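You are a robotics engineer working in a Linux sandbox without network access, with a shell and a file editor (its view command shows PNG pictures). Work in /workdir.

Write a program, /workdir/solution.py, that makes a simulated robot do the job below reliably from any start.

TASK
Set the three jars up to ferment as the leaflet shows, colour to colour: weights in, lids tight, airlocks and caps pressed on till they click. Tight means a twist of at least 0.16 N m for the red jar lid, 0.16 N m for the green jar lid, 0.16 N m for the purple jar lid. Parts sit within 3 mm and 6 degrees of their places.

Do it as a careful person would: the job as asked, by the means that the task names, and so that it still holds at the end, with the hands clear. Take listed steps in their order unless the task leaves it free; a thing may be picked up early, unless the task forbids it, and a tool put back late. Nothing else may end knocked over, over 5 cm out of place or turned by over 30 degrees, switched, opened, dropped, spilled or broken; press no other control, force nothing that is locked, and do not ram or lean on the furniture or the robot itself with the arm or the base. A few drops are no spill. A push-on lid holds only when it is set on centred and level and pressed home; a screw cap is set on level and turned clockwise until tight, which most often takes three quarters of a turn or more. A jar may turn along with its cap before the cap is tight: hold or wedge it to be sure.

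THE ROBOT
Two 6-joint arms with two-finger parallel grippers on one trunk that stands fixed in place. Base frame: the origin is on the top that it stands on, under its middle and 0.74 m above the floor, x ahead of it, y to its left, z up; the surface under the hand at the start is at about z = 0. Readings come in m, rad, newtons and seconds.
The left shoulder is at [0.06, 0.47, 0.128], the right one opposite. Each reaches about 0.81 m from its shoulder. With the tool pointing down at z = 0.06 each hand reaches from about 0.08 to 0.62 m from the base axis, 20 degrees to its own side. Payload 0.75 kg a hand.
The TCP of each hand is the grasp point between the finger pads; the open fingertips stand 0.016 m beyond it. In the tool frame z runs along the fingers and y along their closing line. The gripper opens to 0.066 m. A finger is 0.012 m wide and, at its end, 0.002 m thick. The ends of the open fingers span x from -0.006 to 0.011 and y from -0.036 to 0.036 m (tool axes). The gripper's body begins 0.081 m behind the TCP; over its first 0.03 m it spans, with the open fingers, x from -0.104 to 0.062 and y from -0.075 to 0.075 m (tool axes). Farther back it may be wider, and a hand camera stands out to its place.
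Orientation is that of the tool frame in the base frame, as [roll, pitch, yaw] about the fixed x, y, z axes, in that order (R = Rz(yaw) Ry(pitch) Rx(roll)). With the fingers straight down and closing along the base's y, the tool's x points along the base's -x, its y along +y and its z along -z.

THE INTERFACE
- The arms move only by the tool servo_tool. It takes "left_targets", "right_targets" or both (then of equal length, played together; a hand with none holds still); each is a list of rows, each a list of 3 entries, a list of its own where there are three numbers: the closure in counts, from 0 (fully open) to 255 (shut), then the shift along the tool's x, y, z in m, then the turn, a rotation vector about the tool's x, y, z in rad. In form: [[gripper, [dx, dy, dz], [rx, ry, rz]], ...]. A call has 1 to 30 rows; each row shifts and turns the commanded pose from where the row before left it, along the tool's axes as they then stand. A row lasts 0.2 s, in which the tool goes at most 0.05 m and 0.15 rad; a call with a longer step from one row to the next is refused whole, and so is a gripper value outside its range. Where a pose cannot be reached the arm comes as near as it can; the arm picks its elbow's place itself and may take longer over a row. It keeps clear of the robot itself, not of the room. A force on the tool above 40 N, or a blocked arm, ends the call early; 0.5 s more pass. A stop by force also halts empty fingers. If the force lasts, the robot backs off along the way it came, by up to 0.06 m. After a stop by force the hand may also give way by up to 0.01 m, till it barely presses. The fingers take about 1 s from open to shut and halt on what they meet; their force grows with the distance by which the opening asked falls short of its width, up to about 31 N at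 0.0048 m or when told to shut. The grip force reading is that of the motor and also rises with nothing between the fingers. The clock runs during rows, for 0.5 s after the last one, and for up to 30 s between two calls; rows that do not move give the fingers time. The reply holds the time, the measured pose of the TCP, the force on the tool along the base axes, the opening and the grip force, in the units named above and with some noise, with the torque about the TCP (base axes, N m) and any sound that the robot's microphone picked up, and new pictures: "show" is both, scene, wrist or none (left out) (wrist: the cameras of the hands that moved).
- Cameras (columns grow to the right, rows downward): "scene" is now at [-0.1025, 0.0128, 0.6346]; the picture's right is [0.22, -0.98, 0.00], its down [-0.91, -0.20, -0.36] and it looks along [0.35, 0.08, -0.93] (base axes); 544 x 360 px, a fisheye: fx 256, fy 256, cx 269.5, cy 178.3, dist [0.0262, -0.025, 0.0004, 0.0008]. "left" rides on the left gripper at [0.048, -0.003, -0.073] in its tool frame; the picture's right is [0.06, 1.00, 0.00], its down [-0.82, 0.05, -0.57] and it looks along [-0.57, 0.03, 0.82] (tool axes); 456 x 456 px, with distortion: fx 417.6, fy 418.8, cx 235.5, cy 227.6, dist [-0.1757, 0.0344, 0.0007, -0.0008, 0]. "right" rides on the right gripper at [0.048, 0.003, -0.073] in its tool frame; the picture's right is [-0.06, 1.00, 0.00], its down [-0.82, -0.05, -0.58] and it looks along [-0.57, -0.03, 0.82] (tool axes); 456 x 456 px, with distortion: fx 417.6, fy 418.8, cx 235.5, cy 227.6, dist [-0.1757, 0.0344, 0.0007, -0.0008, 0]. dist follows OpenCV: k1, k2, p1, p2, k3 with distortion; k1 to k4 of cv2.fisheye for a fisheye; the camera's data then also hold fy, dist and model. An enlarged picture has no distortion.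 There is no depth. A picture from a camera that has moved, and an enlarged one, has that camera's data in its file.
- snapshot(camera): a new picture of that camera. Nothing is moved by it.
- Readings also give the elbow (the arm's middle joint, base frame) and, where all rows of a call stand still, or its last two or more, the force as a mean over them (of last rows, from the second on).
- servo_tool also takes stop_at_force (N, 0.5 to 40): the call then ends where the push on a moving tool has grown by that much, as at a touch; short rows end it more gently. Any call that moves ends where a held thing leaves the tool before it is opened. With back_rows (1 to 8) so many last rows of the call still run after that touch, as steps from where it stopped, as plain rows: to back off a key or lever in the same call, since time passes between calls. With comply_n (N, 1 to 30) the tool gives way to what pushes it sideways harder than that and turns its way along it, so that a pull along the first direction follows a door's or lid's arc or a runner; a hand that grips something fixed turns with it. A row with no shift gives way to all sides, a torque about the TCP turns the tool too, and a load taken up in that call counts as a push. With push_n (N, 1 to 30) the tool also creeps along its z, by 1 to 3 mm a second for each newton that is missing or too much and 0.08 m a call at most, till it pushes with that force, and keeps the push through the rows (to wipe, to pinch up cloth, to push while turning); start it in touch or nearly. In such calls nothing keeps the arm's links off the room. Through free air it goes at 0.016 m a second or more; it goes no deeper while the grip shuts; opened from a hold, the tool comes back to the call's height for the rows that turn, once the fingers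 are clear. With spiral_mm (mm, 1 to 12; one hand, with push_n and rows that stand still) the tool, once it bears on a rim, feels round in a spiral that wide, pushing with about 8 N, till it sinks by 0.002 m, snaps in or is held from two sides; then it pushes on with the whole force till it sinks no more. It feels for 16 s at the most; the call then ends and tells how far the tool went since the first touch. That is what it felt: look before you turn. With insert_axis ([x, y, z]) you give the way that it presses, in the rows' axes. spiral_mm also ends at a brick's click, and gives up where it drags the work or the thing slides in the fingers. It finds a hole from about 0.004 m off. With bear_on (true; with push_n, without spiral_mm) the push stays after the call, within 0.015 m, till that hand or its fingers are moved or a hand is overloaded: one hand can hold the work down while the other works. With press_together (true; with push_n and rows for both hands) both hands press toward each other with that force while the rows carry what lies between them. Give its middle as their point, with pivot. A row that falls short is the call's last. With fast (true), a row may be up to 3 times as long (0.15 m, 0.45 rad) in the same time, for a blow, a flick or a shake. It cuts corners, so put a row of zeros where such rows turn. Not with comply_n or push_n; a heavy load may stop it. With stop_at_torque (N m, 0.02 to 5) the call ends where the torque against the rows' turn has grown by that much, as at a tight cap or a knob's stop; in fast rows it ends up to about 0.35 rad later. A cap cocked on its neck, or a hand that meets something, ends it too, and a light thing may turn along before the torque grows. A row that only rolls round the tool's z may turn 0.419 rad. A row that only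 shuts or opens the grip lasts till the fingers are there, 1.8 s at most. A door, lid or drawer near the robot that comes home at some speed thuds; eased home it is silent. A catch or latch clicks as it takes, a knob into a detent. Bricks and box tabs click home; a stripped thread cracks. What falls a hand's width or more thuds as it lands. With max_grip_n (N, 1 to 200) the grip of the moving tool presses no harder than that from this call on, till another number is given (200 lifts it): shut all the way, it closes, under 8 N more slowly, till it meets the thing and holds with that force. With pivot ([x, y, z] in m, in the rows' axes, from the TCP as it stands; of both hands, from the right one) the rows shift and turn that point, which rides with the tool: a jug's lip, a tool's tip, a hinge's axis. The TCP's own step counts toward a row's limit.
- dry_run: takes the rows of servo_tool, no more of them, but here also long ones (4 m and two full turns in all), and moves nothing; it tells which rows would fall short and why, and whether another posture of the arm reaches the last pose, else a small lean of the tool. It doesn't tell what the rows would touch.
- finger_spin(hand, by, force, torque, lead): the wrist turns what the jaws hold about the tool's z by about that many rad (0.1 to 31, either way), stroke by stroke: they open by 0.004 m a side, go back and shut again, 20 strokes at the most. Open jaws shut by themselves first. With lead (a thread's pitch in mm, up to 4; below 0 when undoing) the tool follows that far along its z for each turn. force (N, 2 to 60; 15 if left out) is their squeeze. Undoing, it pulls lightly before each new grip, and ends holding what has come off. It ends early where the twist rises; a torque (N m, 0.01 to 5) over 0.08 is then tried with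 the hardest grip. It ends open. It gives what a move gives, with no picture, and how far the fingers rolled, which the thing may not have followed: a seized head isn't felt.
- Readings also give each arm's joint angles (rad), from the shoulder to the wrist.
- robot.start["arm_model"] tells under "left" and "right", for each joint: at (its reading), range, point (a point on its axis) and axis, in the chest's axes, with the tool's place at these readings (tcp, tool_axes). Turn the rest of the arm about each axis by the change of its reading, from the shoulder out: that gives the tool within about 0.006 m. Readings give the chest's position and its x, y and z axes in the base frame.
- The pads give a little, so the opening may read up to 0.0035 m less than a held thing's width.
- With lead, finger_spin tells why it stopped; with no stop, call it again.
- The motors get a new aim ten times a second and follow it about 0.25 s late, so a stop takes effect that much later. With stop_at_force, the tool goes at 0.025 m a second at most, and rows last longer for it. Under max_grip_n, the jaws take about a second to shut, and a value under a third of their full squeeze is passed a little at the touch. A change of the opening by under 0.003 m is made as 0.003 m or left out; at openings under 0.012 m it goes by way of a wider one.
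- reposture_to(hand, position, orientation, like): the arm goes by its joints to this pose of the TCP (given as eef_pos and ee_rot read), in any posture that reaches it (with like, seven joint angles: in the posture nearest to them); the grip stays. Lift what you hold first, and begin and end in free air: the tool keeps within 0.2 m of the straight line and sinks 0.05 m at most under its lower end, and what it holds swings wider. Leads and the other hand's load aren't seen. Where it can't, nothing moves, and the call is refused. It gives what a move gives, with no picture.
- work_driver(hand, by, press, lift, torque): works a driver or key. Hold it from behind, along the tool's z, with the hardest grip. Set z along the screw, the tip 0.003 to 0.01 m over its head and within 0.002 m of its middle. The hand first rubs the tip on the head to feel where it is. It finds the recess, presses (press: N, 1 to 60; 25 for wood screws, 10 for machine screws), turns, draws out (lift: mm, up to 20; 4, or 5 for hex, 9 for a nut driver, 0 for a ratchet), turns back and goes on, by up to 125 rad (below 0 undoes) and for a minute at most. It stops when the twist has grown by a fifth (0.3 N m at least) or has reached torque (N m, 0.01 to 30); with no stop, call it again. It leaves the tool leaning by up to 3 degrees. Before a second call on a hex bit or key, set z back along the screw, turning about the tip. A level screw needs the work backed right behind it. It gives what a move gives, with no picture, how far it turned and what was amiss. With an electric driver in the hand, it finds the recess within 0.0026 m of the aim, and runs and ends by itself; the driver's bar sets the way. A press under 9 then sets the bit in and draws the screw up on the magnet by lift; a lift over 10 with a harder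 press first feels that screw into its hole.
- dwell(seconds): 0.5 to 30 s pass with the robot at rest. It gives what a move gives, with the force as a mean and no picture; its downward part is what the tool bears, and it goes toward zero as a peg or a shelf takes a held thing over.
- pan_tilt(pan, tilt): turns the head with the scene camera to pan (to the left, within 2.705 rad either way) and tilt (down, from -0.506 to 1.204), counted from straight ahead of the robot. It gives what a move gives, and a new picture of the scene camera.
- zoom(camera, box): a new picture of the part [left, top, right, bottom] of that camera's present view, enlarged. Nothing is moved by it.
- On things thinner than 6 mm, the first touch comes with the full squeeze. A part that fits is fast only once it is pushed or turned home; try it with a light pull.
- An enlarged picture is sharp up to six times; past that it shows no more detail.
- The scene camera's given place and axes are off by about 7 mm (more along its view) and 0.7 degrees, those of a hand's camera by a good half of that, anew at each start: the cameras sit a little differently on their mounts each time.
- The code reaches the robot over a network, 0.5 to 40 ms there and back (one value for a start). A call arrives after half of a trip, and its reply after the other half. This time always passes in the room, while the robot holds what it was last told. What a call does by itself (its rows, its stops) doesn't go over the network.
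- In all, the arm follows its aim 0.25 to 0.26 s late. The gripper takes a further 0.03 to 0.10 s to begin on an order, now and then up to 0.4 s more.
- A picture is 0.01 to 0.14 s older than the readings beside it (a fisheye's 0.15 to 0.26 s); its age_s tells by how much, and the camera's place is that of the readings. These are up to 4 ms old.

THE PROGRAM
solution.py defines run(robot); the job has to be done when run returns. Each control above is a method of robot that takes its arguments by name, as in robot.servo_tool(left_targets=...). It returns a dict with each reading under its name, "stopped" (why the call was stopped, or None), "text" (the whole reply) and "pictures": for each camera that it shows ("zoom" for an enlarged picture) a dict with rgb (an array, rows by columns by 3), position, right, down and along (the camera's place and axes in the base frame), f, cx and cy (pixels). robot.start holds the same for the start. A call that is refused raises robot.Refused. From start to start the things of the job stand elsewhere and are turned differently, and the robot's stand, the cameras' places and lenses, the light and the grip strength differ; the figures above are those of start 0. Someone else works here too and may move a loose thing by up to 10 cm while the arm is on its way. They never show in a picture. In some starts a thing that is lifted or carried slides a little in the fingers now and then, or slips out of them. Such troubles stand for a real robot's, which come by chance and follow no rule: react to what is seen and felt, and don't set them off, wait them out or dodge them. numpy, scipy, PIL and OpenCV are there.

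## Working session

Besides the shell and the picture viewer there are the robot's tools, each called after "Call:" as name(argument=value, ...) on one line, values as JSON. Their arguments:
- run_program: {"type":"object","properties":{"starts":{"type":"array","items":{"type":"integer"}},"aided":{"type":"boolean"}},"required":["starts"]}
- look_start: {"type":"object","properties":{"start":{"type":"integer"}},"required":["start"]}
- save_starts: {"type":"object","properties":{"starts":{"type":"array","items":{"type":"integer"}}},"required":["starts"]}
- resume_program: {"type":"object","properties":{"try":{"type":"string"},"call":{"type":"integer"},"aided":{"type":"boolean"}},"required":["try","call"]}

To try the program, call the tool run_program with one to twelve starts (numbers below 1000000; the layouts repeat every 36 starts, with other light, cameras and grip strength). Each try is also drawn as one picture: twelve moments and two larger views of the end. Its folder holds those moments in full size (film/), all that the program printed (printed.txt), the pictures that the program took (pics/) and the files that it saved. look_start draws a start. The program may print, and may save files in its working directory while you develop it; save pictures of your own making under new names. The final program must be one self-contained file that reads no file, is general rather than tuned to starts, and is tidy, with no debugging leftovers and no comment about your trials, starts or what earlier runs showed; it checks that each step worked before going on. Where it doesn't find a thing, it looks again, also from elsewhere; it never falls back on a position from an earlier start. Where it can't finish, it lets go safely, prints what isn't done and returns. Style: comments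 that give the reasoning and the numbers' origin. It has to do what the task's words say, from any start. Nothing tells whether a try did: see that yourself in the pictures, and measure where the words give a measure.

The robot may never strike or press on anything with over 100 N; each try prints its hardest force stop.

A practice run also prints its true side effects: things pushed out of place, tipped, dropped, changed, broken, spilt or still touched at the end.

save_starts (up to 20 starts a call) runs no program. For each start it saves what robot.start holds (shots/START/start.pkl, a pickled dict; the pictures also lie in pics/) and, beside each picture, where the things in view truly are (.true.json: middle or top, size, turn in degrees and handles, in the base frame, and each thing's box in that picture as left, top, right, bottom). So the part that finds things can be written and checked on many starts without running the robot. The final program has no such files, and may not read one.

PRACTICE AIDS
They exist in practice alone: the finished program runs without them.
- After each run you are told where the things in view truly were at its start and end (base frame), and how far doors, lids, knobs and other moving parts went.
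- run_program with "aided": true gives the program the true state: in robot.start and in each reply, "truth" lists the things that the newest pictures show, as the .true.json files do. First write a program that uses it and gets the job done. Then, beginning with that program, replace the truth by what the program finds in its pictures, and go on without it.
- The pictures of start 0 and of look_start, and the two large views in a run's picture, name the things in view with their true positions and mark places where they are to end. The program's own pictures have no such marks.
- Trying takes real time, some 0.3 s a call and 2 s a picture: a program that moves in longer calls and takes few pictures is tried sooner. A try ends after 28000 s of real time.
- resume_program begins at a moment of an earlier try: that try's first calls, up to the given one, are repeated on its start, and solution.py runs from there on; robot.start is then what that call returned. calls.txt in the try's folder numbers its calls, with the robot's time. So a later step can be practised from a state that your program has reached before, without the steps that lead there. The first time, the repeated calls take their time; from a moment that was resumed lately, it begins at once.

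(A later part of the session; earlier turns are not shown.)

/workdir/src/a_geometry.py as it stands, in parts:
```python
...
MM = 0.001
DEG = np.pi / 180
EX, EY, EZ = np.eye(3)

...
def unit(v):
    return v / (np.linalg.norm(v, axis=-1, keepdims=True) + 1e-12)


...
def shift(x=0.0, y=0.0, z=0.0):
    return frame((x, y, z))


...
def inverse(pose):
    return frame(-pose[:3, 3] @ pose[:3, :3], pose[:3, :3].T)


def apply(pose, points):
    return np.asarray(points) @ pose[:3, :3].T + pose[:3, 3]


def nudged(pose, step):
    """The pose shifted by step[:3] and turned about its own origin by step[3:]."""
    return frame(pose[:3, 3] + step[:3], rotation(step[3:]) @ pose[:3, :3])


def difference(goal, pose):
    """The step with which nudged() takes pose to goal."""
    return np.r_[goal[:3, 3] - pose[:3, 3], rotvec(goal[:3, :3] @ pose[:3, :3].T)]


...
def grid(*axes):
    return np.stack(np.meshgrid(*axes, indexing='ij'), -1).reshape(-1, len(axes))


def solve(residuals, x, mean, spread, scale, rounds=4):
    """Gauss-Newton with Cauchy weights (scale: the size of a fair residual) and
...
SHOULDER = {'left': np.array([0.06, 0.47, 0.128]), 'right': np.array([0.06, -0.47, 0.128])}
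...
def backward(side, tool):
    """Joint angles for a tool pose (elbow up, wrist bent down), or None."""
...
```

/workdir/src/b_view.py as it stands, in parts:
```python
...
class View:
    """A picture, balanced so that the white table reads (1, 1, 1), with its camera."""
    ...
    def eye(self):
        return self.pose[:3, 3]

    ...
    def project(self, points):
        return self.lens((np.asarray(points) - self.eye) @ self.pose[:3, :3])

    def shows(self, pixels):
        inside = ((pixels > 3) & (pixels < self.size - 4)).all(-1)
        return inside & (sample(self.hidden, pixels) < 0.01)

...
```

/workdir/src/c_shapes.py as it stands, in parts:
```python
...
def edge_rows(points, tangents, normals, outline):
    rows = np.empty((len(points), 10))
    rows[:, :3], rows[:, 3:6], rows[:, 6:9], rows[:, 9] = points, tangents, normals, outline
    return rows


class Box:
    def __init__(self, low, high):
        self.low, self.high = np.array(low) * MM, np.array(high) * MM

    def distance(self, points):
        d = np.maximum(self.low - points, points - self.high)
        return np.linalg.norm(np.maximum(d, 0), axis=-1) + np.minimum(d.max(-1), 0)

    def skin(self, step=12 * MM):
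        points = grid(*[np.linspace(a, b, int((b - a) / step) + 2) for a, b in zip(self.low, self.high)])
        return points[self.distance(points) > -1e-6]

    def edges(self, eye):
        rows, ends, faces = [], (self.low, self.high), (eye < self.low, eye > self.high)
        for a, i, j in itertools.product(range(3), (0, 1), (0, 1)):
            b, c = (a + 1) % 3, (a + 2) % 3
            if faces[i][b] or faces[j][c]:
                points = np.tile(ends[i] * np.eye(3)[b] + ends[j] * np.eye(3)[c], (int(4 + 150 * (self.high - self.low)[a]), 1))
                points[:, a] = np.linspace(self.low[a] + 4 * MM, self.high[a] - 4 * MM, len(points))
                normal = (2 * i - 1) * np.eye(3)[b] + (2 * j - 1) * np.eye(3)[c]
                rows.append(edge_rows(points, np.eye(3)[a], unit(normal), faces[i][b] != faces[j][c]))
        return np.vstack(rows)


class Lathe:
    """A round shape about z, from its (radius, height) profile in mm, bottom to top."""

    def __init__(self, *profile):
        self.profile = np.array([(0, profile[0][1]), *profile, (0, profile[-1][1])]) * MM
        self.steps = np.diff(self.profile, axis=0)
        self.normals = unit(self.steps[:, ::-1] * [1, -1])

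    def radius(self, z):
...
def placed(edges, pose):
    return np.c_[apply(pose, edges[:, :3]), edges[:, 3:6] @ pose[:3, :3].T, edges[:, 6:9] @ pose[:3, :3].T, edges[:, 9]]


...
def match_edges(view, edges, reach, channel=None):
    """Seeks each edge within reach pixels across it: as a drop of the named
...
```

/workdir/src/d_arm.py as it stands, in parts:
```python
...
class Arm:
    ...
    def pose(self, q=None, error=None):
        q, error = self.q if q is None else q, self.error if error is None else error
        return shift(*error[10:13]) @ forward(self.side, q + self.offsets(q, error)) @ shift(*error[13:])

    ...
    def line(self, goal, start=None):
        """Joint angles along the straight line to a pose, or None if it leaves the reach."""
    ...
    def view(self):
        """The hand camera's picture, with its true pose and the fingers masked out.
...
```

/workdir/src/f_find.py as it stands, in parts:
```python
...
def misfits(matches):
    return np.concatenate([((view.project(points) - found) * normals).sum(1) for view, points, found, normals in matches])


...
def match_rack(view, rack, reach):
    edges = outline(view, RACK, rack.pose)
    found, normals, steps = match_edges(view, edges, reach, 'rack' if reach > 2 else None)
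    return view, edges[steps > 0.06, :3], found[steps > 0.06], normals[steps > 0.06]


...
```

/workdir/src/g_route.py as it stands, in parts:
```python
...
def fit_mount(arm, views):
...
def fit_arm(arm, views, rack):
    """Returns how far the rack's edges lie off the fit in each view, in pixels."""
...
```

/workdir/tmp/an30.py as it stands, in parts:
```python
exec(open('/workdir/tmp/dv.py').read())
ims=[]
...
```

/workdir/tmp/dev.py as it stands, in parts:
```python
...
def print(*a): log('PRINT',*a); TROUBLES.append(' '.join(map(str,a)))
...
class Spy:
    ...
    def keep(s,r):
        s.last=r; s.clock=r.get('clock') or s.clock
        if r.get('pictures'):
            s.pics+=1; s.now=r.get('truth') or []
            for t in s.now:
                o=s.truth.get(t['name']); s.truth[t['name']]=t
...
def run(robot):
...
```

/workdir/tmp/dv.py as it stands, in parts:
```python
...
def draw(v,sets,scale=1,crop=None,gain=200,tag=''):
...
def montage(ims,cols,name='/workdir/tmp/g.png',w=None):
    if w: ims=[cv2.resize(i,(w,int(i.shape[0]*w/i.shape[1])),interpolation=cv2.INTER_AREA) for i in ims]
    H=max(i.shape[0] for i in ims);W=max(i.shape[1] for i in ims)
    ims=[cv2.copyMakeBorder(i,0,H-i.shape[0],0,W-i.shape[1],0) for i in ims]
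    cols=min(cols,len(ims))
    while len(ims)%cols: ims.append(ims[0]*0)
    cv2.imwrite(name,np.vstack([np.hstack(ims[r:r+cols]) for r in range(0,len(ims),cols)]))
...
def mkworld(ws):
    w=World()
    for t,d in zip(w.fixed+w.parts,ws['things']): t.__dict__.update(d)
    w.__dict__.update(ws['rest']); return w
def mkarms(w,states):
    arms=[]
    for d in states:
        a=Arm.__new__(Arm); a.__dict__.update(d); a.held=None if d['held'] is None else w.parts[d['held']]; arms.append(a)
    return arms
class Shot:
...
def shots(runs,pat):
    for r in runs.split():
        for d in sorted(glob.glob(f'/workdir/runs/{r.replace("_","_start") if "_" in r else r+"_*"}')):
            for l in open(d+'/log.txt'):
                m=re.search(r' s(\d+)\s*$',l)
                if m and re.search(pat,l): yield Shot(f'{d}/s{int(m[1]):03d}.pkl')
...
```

View /workdir/tmp/g.png

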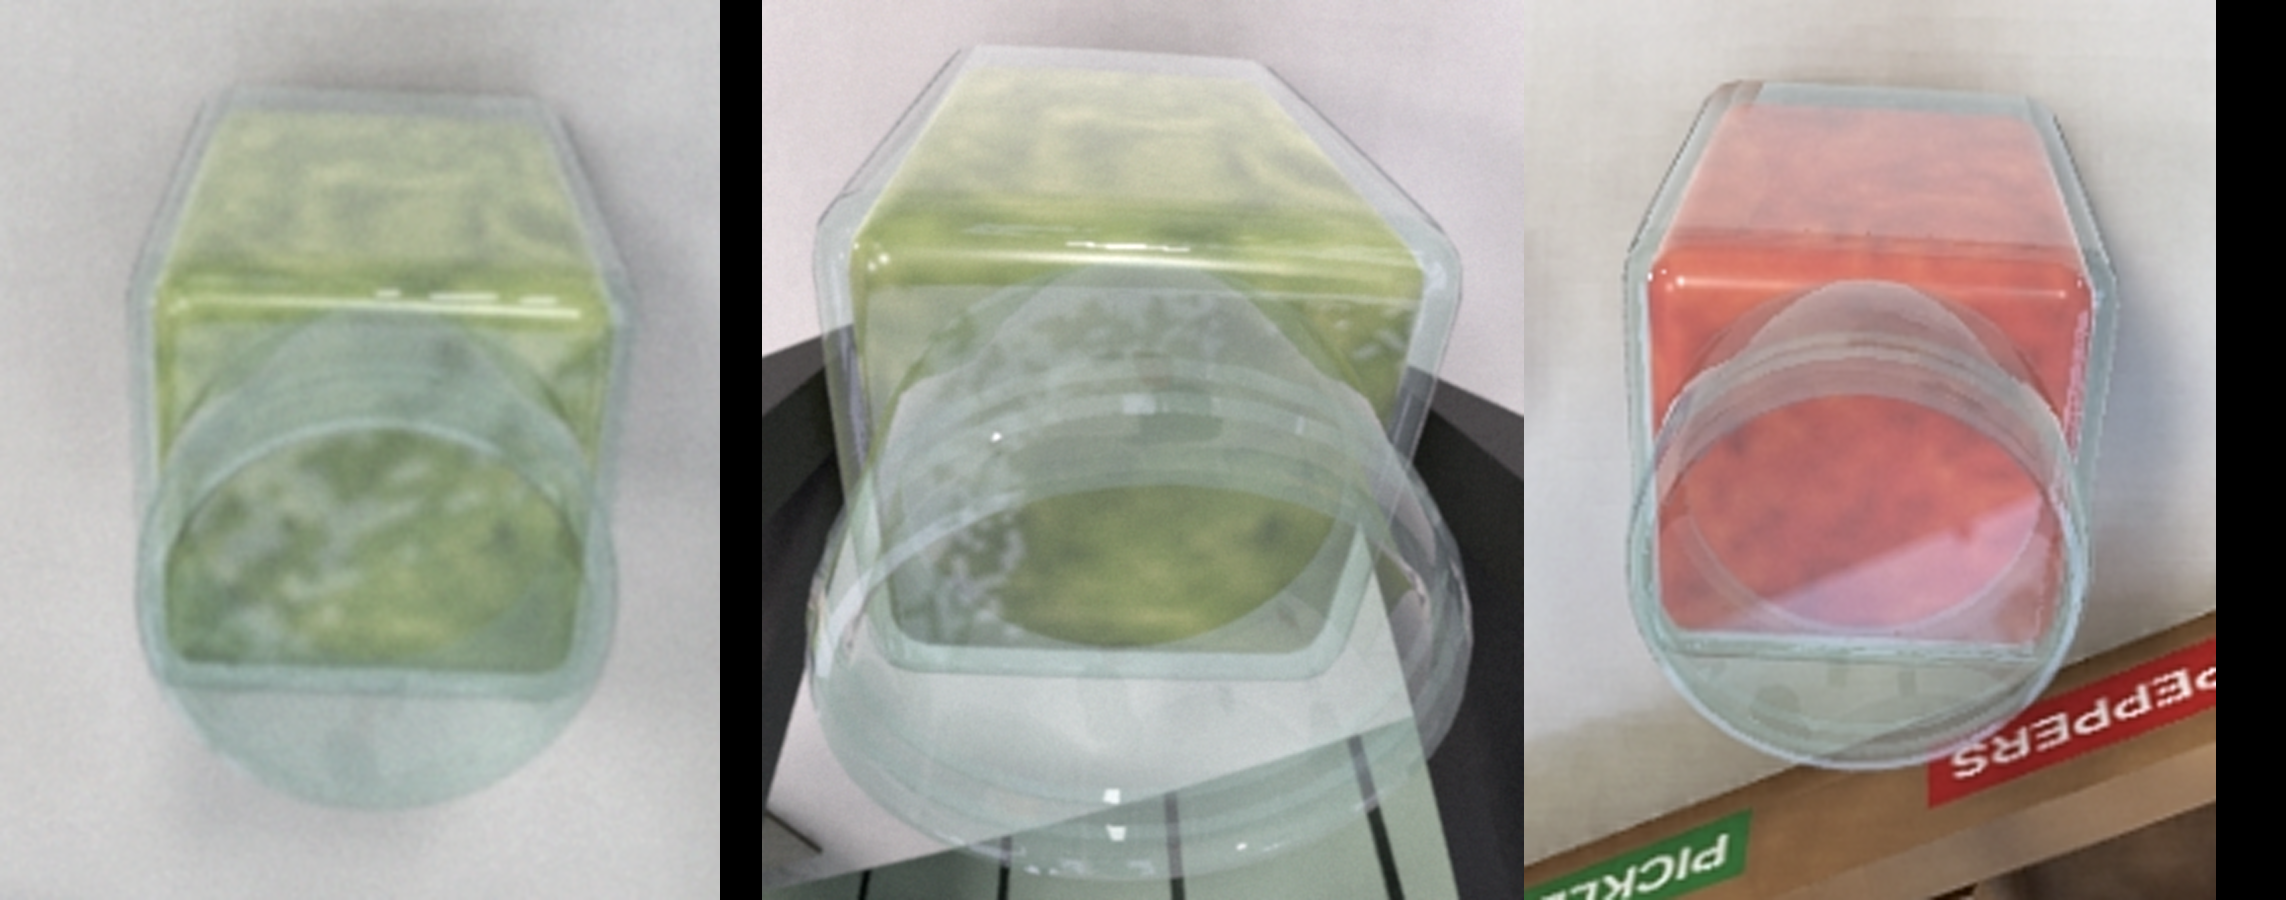

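```bash
cd /workdir && python - <<'E'
p='src/c_shapes.py'; s=open(p).read()
old=s[s.index("class Box:"):s.index("class Lathe:")]
new='''class Box:
    def __init__(self, low, high, rounding=0):
        self.low, self.high, self.rounding = np.array(low) * MM, np.array(high) * MM, rounding * MM

    def distance(self, points):
        d = np.maximum(self.low - points, points - self.high)
        return np.linalg.norm(np.maximum(d, 0), axis=-1) + np.minimum(d.max(-1), 0)

    def skin(self, step=12 * MM):
        points = grid(*[np.linspace(a, b, int((b - a) / step) + 2) for a, b in zip(self.low, self.high)])
        return points[self.distance(points) > -1e-6]

    def edges(self, eye):
        rows, faces = [], (eye < self.low, eye > self.high)
        ends = self.low + self.rounding, self.high - self.rounding
        for a, i, j in itertools.product(range(3), (0, 1), (0, 1)):
            b, c = (a + 1) % 3, (a + 2) % 3
            rim = faces[i][b] != faces[j][c]
            if rim or (faces[i][b] and not self.rounding):
                points = np.tile(ends[i] * AXES[b] + ends[j] * AXES[c], (int(4 + 150 * (self.high - self.low)[a]), 1))
                points[:, a] = np.linspace(self.low[a] + 4 * MM, self.high[a] - 4 * MM, len(points))
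                normal = unit((2 * i - 1) * AXES[b] + (2 * j - 1) * AXES[c])
                # A rounded edge shows where the line of sight grazes it.
                graze = unit(np.cross(AXES[a], eye - points[0]))
                rows.append(edge_rows(points + self.rounding * np.sign(graze @ normal) * graze, AXES[a], normal, rim))
        return np.vstack(rows)


'''
s=s.replace(old,new); open(p,'w').write(s)
p='src/a_geometry.py'; s=open(p).read()
s=s.replace("EX, EY, EZ = np.eye(3)","AXES = EX, EY, EZ = np.eye(3)"); open(p,'w').write(s)
E
cat > tmp/an31.py <<'E'
exec(open('/workdir/tmp/dv.py').read())
S=[s for s in shots('030','sight \w+ jar|hold \w+ jar') if 'LOST' not in s.tag]
S=[s for s in S if s.name not in('030_9/1','030_9/4','030_11/2','030_11/3')]
first={}
items=[]
for s in S:
    if s.tag.startswith('sight'): items.append((s,s.sets[0][1],False)); fresh=True
    elif fresh: items.append((s,s.sets[0][1],True)); fresh=False
print(len(items))
def ring(r,z,n=40):
    a=np.linspace(0,2*np.pi,n,endpoint=False); o=np.c_[np.cos(a),np.sin(a),0*a]; return edge_rows((o*r+EZ*z)*MM,np.cross(EZ,o),o,False)
names='cw cz0 cz1 cr gw gz0 gz1 gr rin rout rz nb'.split()
P0=np.array([24.6,3.5,82,3, 28,0,85,4, 21.5,24,110,24.])
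SP=np.array([1,2,2,1.5, .1,.5,2,2, 1.5,1.5,.3,1.5])
def model(P,eye):
    g=[Box((-P[0],-P[0],P[1]),(P[0],P[0],P[2]),P[3]),Box((-P[4],-P[4],P[5]),(P[4],P[4],P[6]),P[7])]
    out=[]
    for b,b0 in zip(g,(Box((-24,-24,3),(24,24,81),3),Box((-28,-28,0),(28,28,85),4))):
        # same topology as nominal
        class B(Box): pass
        e0=b0.edges(eye); e=e0.copy()
        for k,row in enumerate(e0):
            a=np.argmax(np.abs(row[3:6])); n=np.sign(row[6:9]); p=row[:3].copy()
            for ax in range(3):
                if ax!=a: p[ax]=(b.high[ax]-b.rounding) if n[ax]>0 else (b.low[ax]+b.rounding)
            gz=unit(np.cross(AXES[a],eye-p)); e[k,:3]=p+b.rounding*np.sign(gz@n)*gz
        out.append(e)
    return out+[ring(P[8],P[10]),ring(P[9],P[10]),ring(P[11],P[6])]
P=P0.copy(); poses=[p.copy() for _,p,_ in items]
for it,reach in enumerate((1.6,1.2,1.0,0.8,0.7,0.6)):
    rows=[];stat=np.zeros((5,3))
    A=np.zeros((len(P),len(P)));bb=np.zeros(len(P));keep=[]
    for k,(s,p0,hold) in enumerate(items):
        v=s.view; pose=poses[k]; eye=apply(inverse(pose),v.eye); G=model(P,eye); E=np.vstack(G); gid=np.concatenate([[i]*len(g) for i,g in enumerate(G)])
        dist=(apply(pose,(0,0,.07))-v.eye)@v.pose[:3,2]; px=max(reach*MM*v.focal[0]/dist,1.5)
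        f,n,st=match_edges(v,placed(E,pose),round(2*px)/2); ok=st>0.03
        mid=pose@shift(z=.055)
        def res(x,E=E): return ((v.project(apply(nudged(mid,x)@shift(z=-.055),E[:,:3]))-f)*n).sum(1)[ok]
        r=res(np.zeros(6)); Jx=np.stack([(res(d)-r)/1e-5 for d in np.eye(6)*1e-5],1)
        Jp=np.stack([(res(np.zeros(6),np.vstack(model(P+d,eye)))-r)/.01 for d in np.eye(len(P))*.01],1)
        w=1/(0.6**2+r**2); sp=np.array([3e-3,3e-3,1.5e-3,.008,.008,.05]); x0=difference(mid,p0@shift(z=.055))
        Hx=Jx.T*w@Jx+np.diag(sp**-2.); gx=Jx.T*w@r+x0/sp**2; Hxp=Jx.T*w@Jp
        A+=Jp.T*w@Jp-Hxp.T@np.linalg.solve(Hx,Hxp); bb+=Jp.T*w@r-Hxp.T@np.linalg.solve(Hx,gx); keep.append((Hx,gx,Hxp,mid))
        vis=v.shows(v.project(apply(pose,E[:,:3])))
        for i in range(5): stat[i]+=[(vis&(gid==i)).sum(),((gid[ok]==i)&(np.abs(r)<0.8)).sum(),st[ok][(gid[ok]==i)&(np.abs(r)<0.8)].sum()]
    dP=-np.linalg.solve(A+np.diag(SP**-2.),bb+(P-P0)/SP**2) if it>0 else 0*P; P+=dP
    for k,(Hx,gx,Hxp,mid) in enumerate(keep): poses[k]=nudged(mid,-np.linalg.solve(Hx,gx+Hxp@dP))@shift(z=-.055)
    print(dict(zip(names,P.round(1).tolist())),stat[:,1]/stat[:,0],stat[:,2]/stat[:,1])
ims=[]
for k,(s,p0,h) in enumerate(items):
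    print(s.name,s.tag,difference(poses[k],p0)[:3]/MM,difference(poses[k],p0)[3:]/DEG)
    if k<8: ims.append(draw(s.view,[(s.view.project(apply(poses[k],np.vstack(model(P,apply(inverse(poses[k]),s.view.eye)))[:,:3])),(0,0,255))],1.1,tag=s.name))
montage(ims,4)
E
python tmp/an31.py
```

```text
23
{'cw': 24.6, 'cz0': 3.5, 'cz1': 82.0, 'cr': 3.0, 'gw': 28.0, 'gz0': 0.0, 'gz1': 85.0, 'gr': 4.0, 'rin': 21.5, 'rout': 24.0, 'rz': 110.0, 'nb': 24.0} [0.36 0.17 0.15 0.08 0.15] [0.29 0.23 0.26 0.25 0.25]
{'cw': 24.7, 'cz0': 3.3, 'cz1': 82.4, 'cr': 3.6, 'gw': 27.8, 'gz0': -0.5, 'gz1': 85.1, 'gr': 4.4, 'rin': 21.6, 'rout': 23.9, 'rz': 110.0, 'nb': 24.0} [0.42 0.22 0.19 0.1  0.18] [0.28 0.22 0.24 0.22 0.23]
{'cw': 24.8, 'cz0': 3.2, 'cz1': 82.7, 'cr': 4.1, 'gw': 27.8, 'gz0': -0.8, 'gz1': 85.2, 'gr': 4.9, 'rin': 21.7, 'rout': 23.8, 'rz': 110.1, 'nb': 24.0} [0.49 0.32 0.26 0.14 0.21] [0.28 0.22 0.23 0.21 0.23]
{'cw': 24.9, 'cz0': 3.3, 'cz1': 82.9, 'cr': 4.3, 'gw': 27.8, 'gz0': -0.9, 'gz1': 85.3, 'gr': 5.3, 'rin': 21.7, 'rout': 23.8, 'rz': 110.1, 'nb': 24.0} [0.58 0.45 0.32 0.16 0.26] [0.28 0.23 0.24 0.22 0.22]
{'cw': 24.9, 'cz0': 3.4, 'cz1': 83.0, 'cr': 4.5, 'gw': 27.7, 'gz0': -0.9, 'gz1': 85.4, 'gr': 5.5, 'rin': 21.7, 'rout': 23.8, 'rz': 110.1, 'nb': 24.1} [0.63 0.55 0.38 0.2  0.31] [0.28 0.24 0.23 0.21 0.22]
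{'cw': 25.0, 'cz0': 3.5, 'cz1': 83.1, 'cr': 4.6, 'gw': 27.8, 'gz0': -0.9, 'gz1': 85.4, 'gr': 5.7, 'rin': 21.8, 'rout': 23.7, 'rz': 110.1, 'nb': 24.1} [0.64 0.6  0.4  0.2  0.33] [0.28 0.24 0.23 0.21 0.22]
030_1/2 sight purple jar [-0.23  0.48 -1.01] [-0.17 -0.02  0.78]
030_1/3 hold purple jar [ 0.56  0.04 -0.38] [-0.21  0.03  0.76]
030_1/7 sight green jar [-0.39 -0.57  0.01] [-0.68  0.41  0.29]
030_1/8 hold green jar [-0.25  0.07  0.54] [-0.04  0.07 -0.03]
030_11/4 sight purple jar [ 1.43  0.59 -0.16] [-0.16 -0.    0.94]
030_11/5 hold purple jar [ 1.72  0.18 -0.35] [-0.14 -0.68  0.7 ]
030_12/4 sight purple jar [ 1.34  0.82 -1.35] [ 0.1  -0.33  0.13]
030_12/5 hold purple jar [ 0.45  0.09 -0.37] [-0.1  -0.14 -1.96]
030_12/9 sight green jar [-0.02  0.44  0.43] [ 0.03 -0.04 -0.08]
030_12/10 hold green jar [ 0.48  0.6  -0.12] [ 0.16 -0.39 -0.82]
030_12/14 sight red jar [-0.02 -0.22 -0.26] [-0.4  -0.    0.82]
030_12/15 hold red jar [ 0.55  0.36 -0.13] [-0.05 -0.25  0.74]
030_13/2 sight purple jar [ 0.45  0.84 -1.62] [ 0.16  0.19 -0.35]
030_13/3 hold purple jar [ 0.8   0.62 -0.95] [0.19 0.05 0.73]
030_13/6 sight green jar [-0.01  0.02 -0.16] [-0.02 -0.13 -0.05]
030_13/7 hold green jar [-0.43 -0.19  0.08] [-0.2   0.32 -0.06]
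030_13/10 sight red jar [ 0.57  0.09 -0.65] [ 0.13 -0.29  0.14]
030_13/11 hold red jar [ 0.15  0.42 -0.9 ] [ 0.09 -0.03  0.06]
030_7/2 sight purple jar [ 0.08 -0.22 -0.21] [-0.06 -0.22  0.09]
030_7/3 hold purple jar [-0.26 -0.5  -0.46] [-0.    0.06  0.9 ]
030_7/7 sight green jar [ 0.41 -0.2  -0.05] [-0.09 -0.49  0.36]
030_7/8 hold green jar [ 0.16 -0.56  0.69] [-0.26 -0.48  0.15]
030_9/3 sight purple jar [ 1.5  -1.19  0.35] [-0.23 -0.59  0.3 ]/workdir/tmp/an31.py:2: SyntaxWarning: invalid escape sequence '\w'
  S=[s for s in shots('030','sight \w+ jar|hold \w+ jar') if 'LOST' not in s.tag]
```

View /workdir/tmp/g.png

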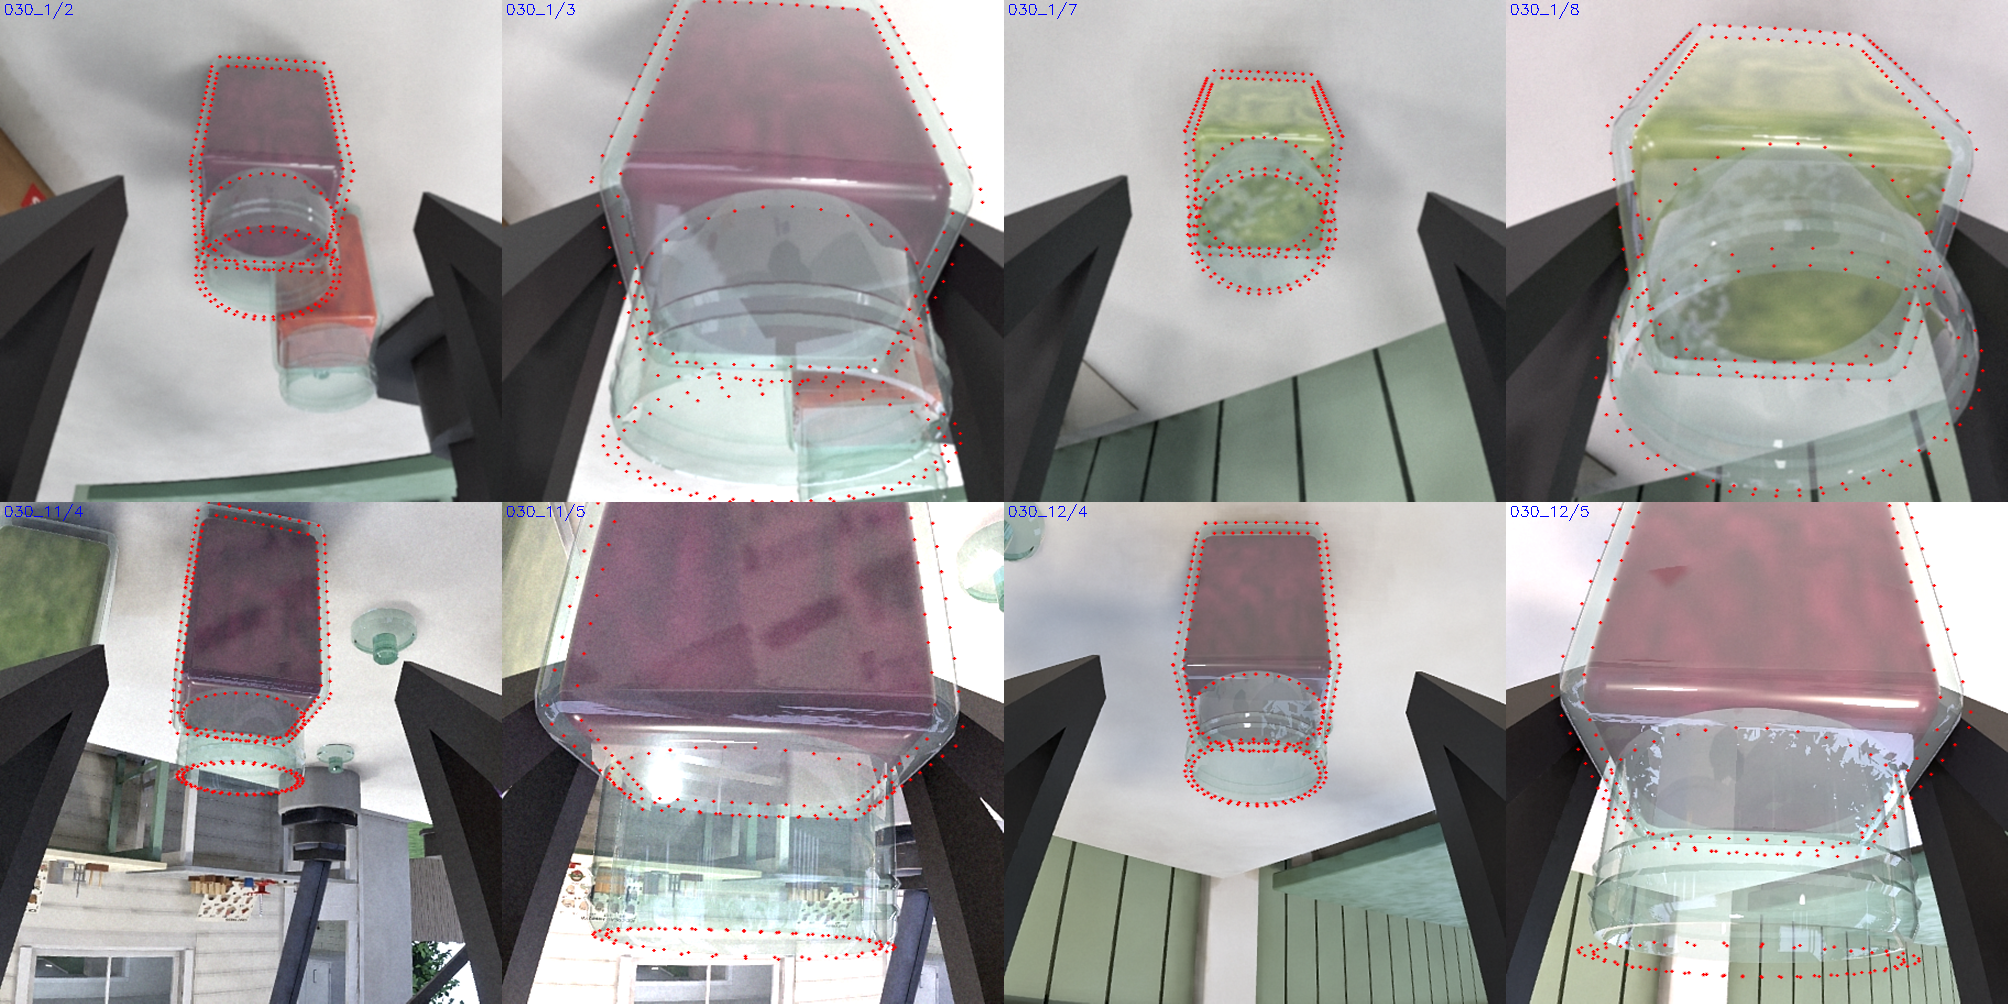

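```bash
cd /workdir && sed -i "s/^P0=.*/P0=np.array([25.2,3.2,84,5, 28,0,87,6.5, 21.,23.6,110,24.,85.])/; s/^SP=.*/SP=np.array([1,2,3,2, .1,.3,3,2, 1.5,1.5,.3,2,3])/; s/ring(P\[11\],P\[6\])/ring(P[11],P[12])/; s/rz nb'/rz nb nz'/; s/enumerate((1.6,1.2,1.0,0.8,0.7,0.6))/enumerate((1.6,1.6,1.2,1.2,1.2,1.0,1,1,1,0.8,.8,.8,0.7,.7,0.6,.6))/; s/w=1\/(0.6\*\*2+r\*\*2)/w=1\/(max(px\/3,0.6)**2+r**2)/; s/'sight \\\\w+ jar/r'sight \\\\w+ jar/" tmp/an31.py && python tmp/an31.py 2>&1 | sed -n '1p;4p;8p;12p;16,50p'
```

```text
23
{'cw': 24.9, 'cz0': 4.1, 'cz1': 83.6, 'cr': 4.4, 'gw': 27.8, 'gz0': -0.2, 'gz1': 86.2, 'gr': 6.3, 'rin': 21.4, 'rout': 23.2, 'rz': 109.9, 'nb': 24.0, 'nz': 84.9} [0.48 0.49 0.21 0.23 0.19] [0.28 0.26 0.22 0.23 0.21]
{'cw': 25.0, 'cz0': 4.7, 'cz1': 83.3, 'cr': 4.8, 'gw': 27.9, 'gz0': -0.1, 'gz1': 85.7, 'gr': 6.3, 'rin': 21.9, 'rout': 22.8, 'rz': 109.8, 'nb': 24.2, 'nz': 84.7} [0.6  0.58 0.33 0.39 0.25] [0.3  0.26 0.23 0.23 0.23]
{'cw': 25.2, 'cz0': 5.0, 'cz1': 83.2, 'cr': 5.1, 'gw': 27.9, 'gz0': 0.1, 'gz1': 85.6, 'gr': 6.5, 'rin': 22.1, 'rout': 22.7, 'rz': 109.7, 'nb': 24.3, 'nz': 84.6} [0.64 0.6  0.36 0.39 0.28] [0.3  0.25 0.23 0.24 0.22]
{'cw': 25.2, 'cz0': 5.0, 'cz1': 83.1, 'cr': 5.2, 'gw': 28.0, 'gz0': 0.1, 'gz1': 85.5, 'gr': 6.5, 'rin': 22.2, 'rout': 22.6, 'rz': 109.6, 'nb': 24.3, 'nz': 84.6} [0.66 0.65 0.43 0.46 0.3 ] [0.29 0.25 0.23 0.24 0.2 ]
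{'cw': 25.2, 'cz0': 5.0, 'cz1': 83.0, 'cr': 5.2, 'gw': 28.0, 'gz0': 0.1, 'gz1': 85.5, 'gr': 6.4, 'rin': 22.2, 'rout': 22.6, 'rz': 109.6, 'nb': 24.4, 'nz': 84.5} [0.67 0.65 0.45 0.46 0.31] [0.29 0.25 0.23 0.24 0.2 ]
030_1/2 sight purple jar [-0.08  0.35 -2.73] [-0.41 -0.13  0.48]
030_1/3 hold purple jar [0.64 0.16 0.29] [-0.3  -0.05  0.62]
030_1/7 sight green jar [-0.67 -0.43  0.02] [-0.56  1.    0.37]
030_1/8 hold green jar [-1.05 -0.73  0.69] [-0.63  1.15  0.07]
030_11/4 sight purple jar [3.16 1.79 0.87] [-0.32  0.3   3.35]
030_11/5 hold purple jar [1.48 0.06 0.09] [-0.28 -0.72 -0.23]
030_12/4 sight purple jar [ 1.63  1.08 -1.53] [-0.06 -0.14  0.31]
030_12/5 hold purple jar [0.32 0.76 0.63] [-0.13 -0.23  1.82]
030_12/9 sight green jar [0.19 0.47 0.37] [-0.03 -0.21 -0.09]
030_12/10 hold green jar [ 0.64  0.48 -0.02] [-0.06 -0.63 -0.5 ]
030_12/14 sight red jar [-0.24  0.08 -0.31] [-0.1   0.52  0.75]
030_12/15 hold red jar [ 0.36  0.48 -0.24] [0.02 0.18 0.86]
030_13/2 sight purple jar [ 1.2   1.28 -2.05] [ 0.15  0.   -0.21]
030_13/3 hold purple jar [ 0.63  0.36 -1.65] [-0.07  0.35  0.13]
030_13/6 sight green jar [-0.35  0.15 -0.02] [ 0.11  0.4  -0.06]
030_13/7 hold green jar [-0.33  0.27 -0.08] [0.07 0.62 0.14]
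030_13/10 sight red jar [ 0.36  0.34 -0.89] [0.72 0.03 0.16]
030_13/11 hold red jar [ 0.72  0.7  -1.15] [ 0.54 -0.32  0.16]
030_7/2 sight purple jar [-0.36 -0.14 -0.11] [0.18 0.27 0.11]
030_7/3 hold purple jar [ 0.01 -0.27 -0.45] [ 0.28 -0.21  0.85]
030_7/7 sight green jar [ 0.1  -0.06 -0.52] [-0.11  0.1   0.46]
030_7/8 hold green jar [ 0.05 -0.47  0.64] [-0.29 -0.11  0.27]
030_9/3 sight purple jar [ 2.91 -3.5   1.33] [-0.47 -0.84  1.09]
```

View /workdir/tmp/g.png

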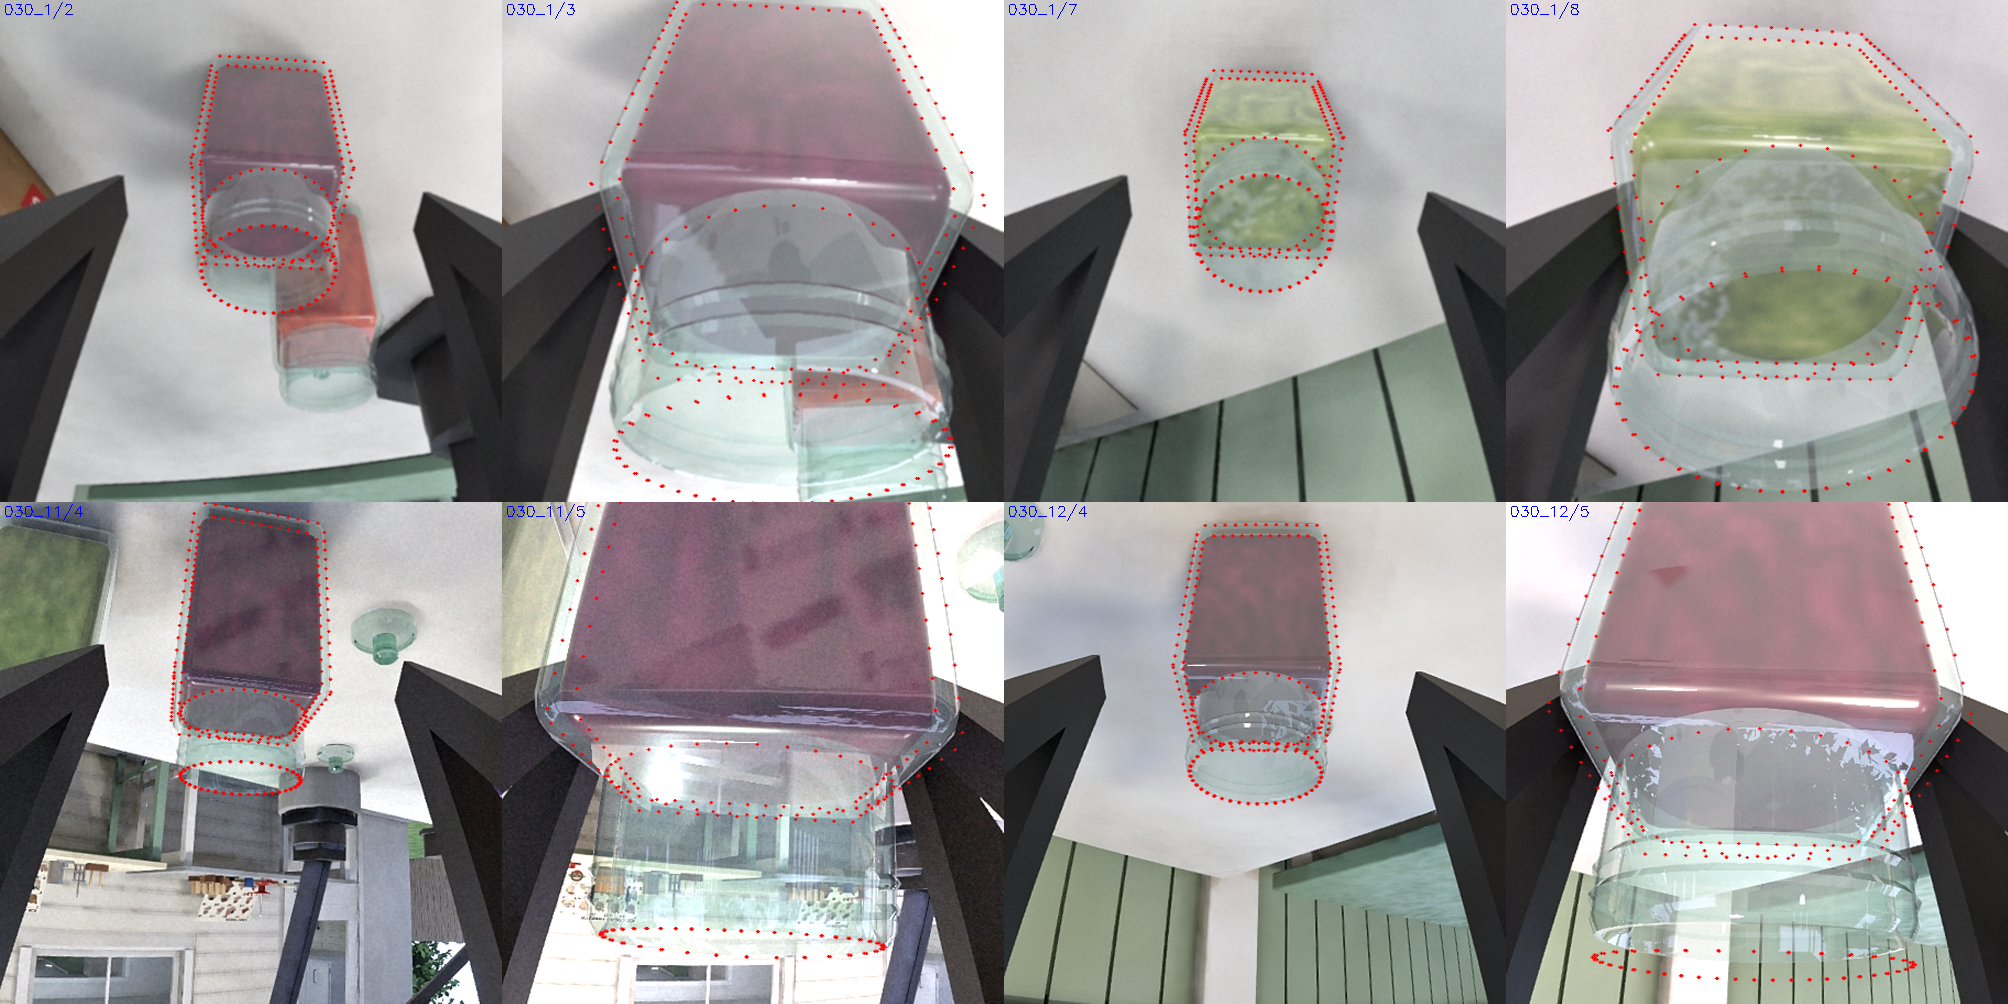

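```bash
cd /workdir && ls runs/030_start13/pics | head -50 | tr '\n' ' '; cat runs/030_start13/pics/$(ls runs/030_start13/pics | grep right.json | sed -n 3p); cat tmp/an24.py | head -40
```

```text
000_left.json 000_left.png 000_right.json 000_right.png 000_scene.json 000_scene.png 006_scene.json 006_scene.png 007_zoom.json 007_zoom.png 008_zoom.json 008_zoom.png 009_zoom.json 009_zoom.png 010_zoom.json 010_zoom.png 011_zoom.json 011_zoom.png 012_zoom.json 012_zoom.png 013_zoom.json 013_zoom.png 014_zoom.json 014_zoom.png 017_left.json 017_left.png 019_left.json 019_left.png 022_left.json 022_left.png 025_left.json 025_left.png 027_left.json 027_left.png 030_left.json 030_left.png 032_left.json 032_left.png 035_left.json 035_left.png 037_left.json 037_left.png 040_left.json 040_left.png 042_left.json 042_left.png 045_left.json 045_left.png 052_right.json 052_right.png {"position": [0.4372, -0.1829, 0.214], "right": [-0.2816, -0.7199, -0.6343], "down": [-0.8932, -0.0448, 0.4475], "along": [-0.3506, 0.6926, -0.6305], "f": 417.6, "cx": 235.5, "cy": 227.6, "fy": 418.8, "dist": [-0.1757, 0.0344, 0.0007, -0.0008, 0], "model": "radial", "age_s": 0.046}exec(open('/workdir/tmp/dv.py').read())
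from PIL import Image
np.set_printoptions(precision=1,suppress=True,linewidth=200)
side='right'; st=pickle.load(open('runs/014_start14/state_48.pkl','rb'))
class R: start=pickle.load(open(f'shots/14/start.pkl','rb'))
arm=Arm(R,side); rack=Thing(RACK,'rack',st['things'][0][0])
gm=inverse(read_pose(R.start,side))@View(R.start['pictures'][side]).pose
views=[]
for i,fn in enumerate(sorted(glob.glob('runs/014_start14/pics/*_right.json'))[1:9]):
    d=json.load(open(fn)); d['rgb']=np.array(Image.open(fn[:-4]+'png').convert('RGB')); v=View(d)
    v.given_mount=gm; v.q=backward(side,v.pose@inverse(gm)); v.opening=(0.066,0.04,0.055,0.025)[i%4]; views.append(v); print(d['age_s'],v.q/DEG)
fit_mount(arm,views); r=fit_arm(arm,views,rack); e=arm.error; m=arm.mount
print(side,'off',e[:6]/DEG,'sag',(e[6:10]/DEG).round(2).tolist(),e[10:]/MM,'mount',m[:3]/MM,m[3:]/DEG); print(r.round(2).tolist())
ims=[]
for v in views:
    ed=placed(RACK.edges(apply(inverse(rack.pose),v.eye)),rack.pose)
    ims.append(draw(v,[(v.project(ed[:,:3]),(0,0,255))],1))
montage(ims,4)
log=pickle.load(open('runs/013_start14/log.pkl','rb'))
cals={'014':(st['arms'][1]['error'],st['arms'][1]['mount'],st['things'][0][0]),'re':(e,m,st['things'][0][0]),'013':(log['right']['error'],log['right']['mount'],log['rack'])}
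v13=[mkview(d) for d in log['right']['views']]
# joint fit over both sets in the 013 frame
rack13=Thing(RACK,'rack',log['rack']); arm2=Arm(R,side); allv=views+v13; fit_mount(arm2,allv); r=fit_arm(arm2,allv,rack13); print(r.round(2).tolist()); cals['both']=(arm2.error,arm2.mount,log['rack'])
e=arm2.error;m=arm2.mount
print(side,'off',e[:6]/DEG,'sag',(e[6:10]/DEG).round(2).tolist(),e[10:]/MM,'mount',m[:3]/MM,m[3:]/DEG)
for q in ([52.4,25.8,69.2,-4,88.2,-120.9],[59.4,48.6,28.8,-4.6,102.6,-101.5],[52.8,22.9,58.1,-5.3,98.9,67.2],[31.9,26.5,80,51.4,93.2,68.4]):
    for k,(e,m,rk) in cals.items():
        arm.error=e; P=inverse(rk)@arm.pose(np.array(q)*DEG); C=P@nudged(gm,m); print(k,P[:3,3]/MM,C[:3,3]/MM,rotvec(C)/DEG,np.arctan2(rk[1,0],rk[0,0])/DEG)
    print()
```

```bash
cd /workdir && cat >> tmp/dv.py <<'E'
from PIL import Image
def true_frame(rack):
    """maps true coordinates into the program's frame"""
    x,y=rack[:2,3]; return rack@inverse(shift(0.3 if x<0.32 else 0.35,round(y/0.05)*0.05))
def cal_views(run,side,n=12):
    d=f'/workdir/runs/{run.replace("_","_start")}'; S=int(run.split('_')[1]); st=pickle.load(open(sorted(glob.glob(d+'/state_*.pkl'),key=lambda f:int(f.split('_')[-1][:-4]))[0],'rb'))
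    w=mkworld(st['world']); arm=mkarms(w,st['arms'])[list(SHOULDER).index(side)]
    def pic(fn):
        p=json.load(open(fn)); p['rgb']=np.array(Image.open(fn[:-4]+'png').convert('RGB')); return p
    gm=[s.view.given_mount for s in [Shot(f) for f in glob.glob('/workdir/runs/030_start13/s03[0-4].pkl')+glob.glob('/workdir/runs/030_start13/s027.pkl')] if hasattr(s.view,'given_mount') and np.sign(s.view.given_mount[1,3])==(1 if side=='right' else -1)][0]
    views=[]
    for i,fn in enumerate(sorted(glob.glob(f'{d}/pics/*_{side}.json'),key=lambda f:int(f.split('/')[-1].split('_')[0]))[1:n+1]):
        v=View(pic(fn)); v.given_mount=gm; v.q=backward(side,v.pose@inverse(gm)); v.opening=(0.066,0.04,0.055,0.025)[i%4]; views.append(v)
    return w,arm,views
E
cat > tmp/an32.py <<'E'
exec(open('/workdir/tmp/dv.py').read())
np.set_printoptions(precision=1)
w,arm,views=cal_views(sys.argv[1],sys.argv[2]); print(arm.error[:10]/DEG,arm.error[10:]/MM); print(w.rack.pose[:3,3]/MM)
arm.error=0*arm.error; arm.mount=0*arm.mount; arm.load=0
fit_mount(arm,views); r=fit_arm(arm,views,w.rack); print(arm.error[:10]/DEG,arm.error[10:]/MM,arm.mount[:3]/MM,arm.mount[3:]/DEG,r*10)
ims=[]
for v in views:
    m=match_rack(v,w.rack,2); res=misfits([m]); p=v.project(m[1])
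    im=draw(v,[(p,(0,0,255))],1)
    for a,n,e in zip(p,m[3],res): cv2.line(im,tuple(np.round(a).astype(int)),tuple(np.round(a-n*e*10).astype(int)),(255,0,0),1)
    ims.append(im)
montage(ims,4)
E
python tmp/an32.py 030_13 right
```

```text
[-0.8 -0.6 -1.1  0.5  2.9 -5.  -0.   0.3  0.3 -0.4] [-12.3   1.9  -5.    0.    0.5   2.7]
[336.  101.8   0. ]
[-0.3 -0.6 -0.1  0.5  2.8 -4.1  0.   0.   0.2 -0. ] [-7.5  0.6 -3.  -0.7  0.1  2.2] [ 4.4 -3.2 -6.2] [0.2 0.  0.2] [ 1.7 10.2 20.2  3.5  3.8  2.6  1.5  2.4  4.1  2.9  1.4  1.3]
```

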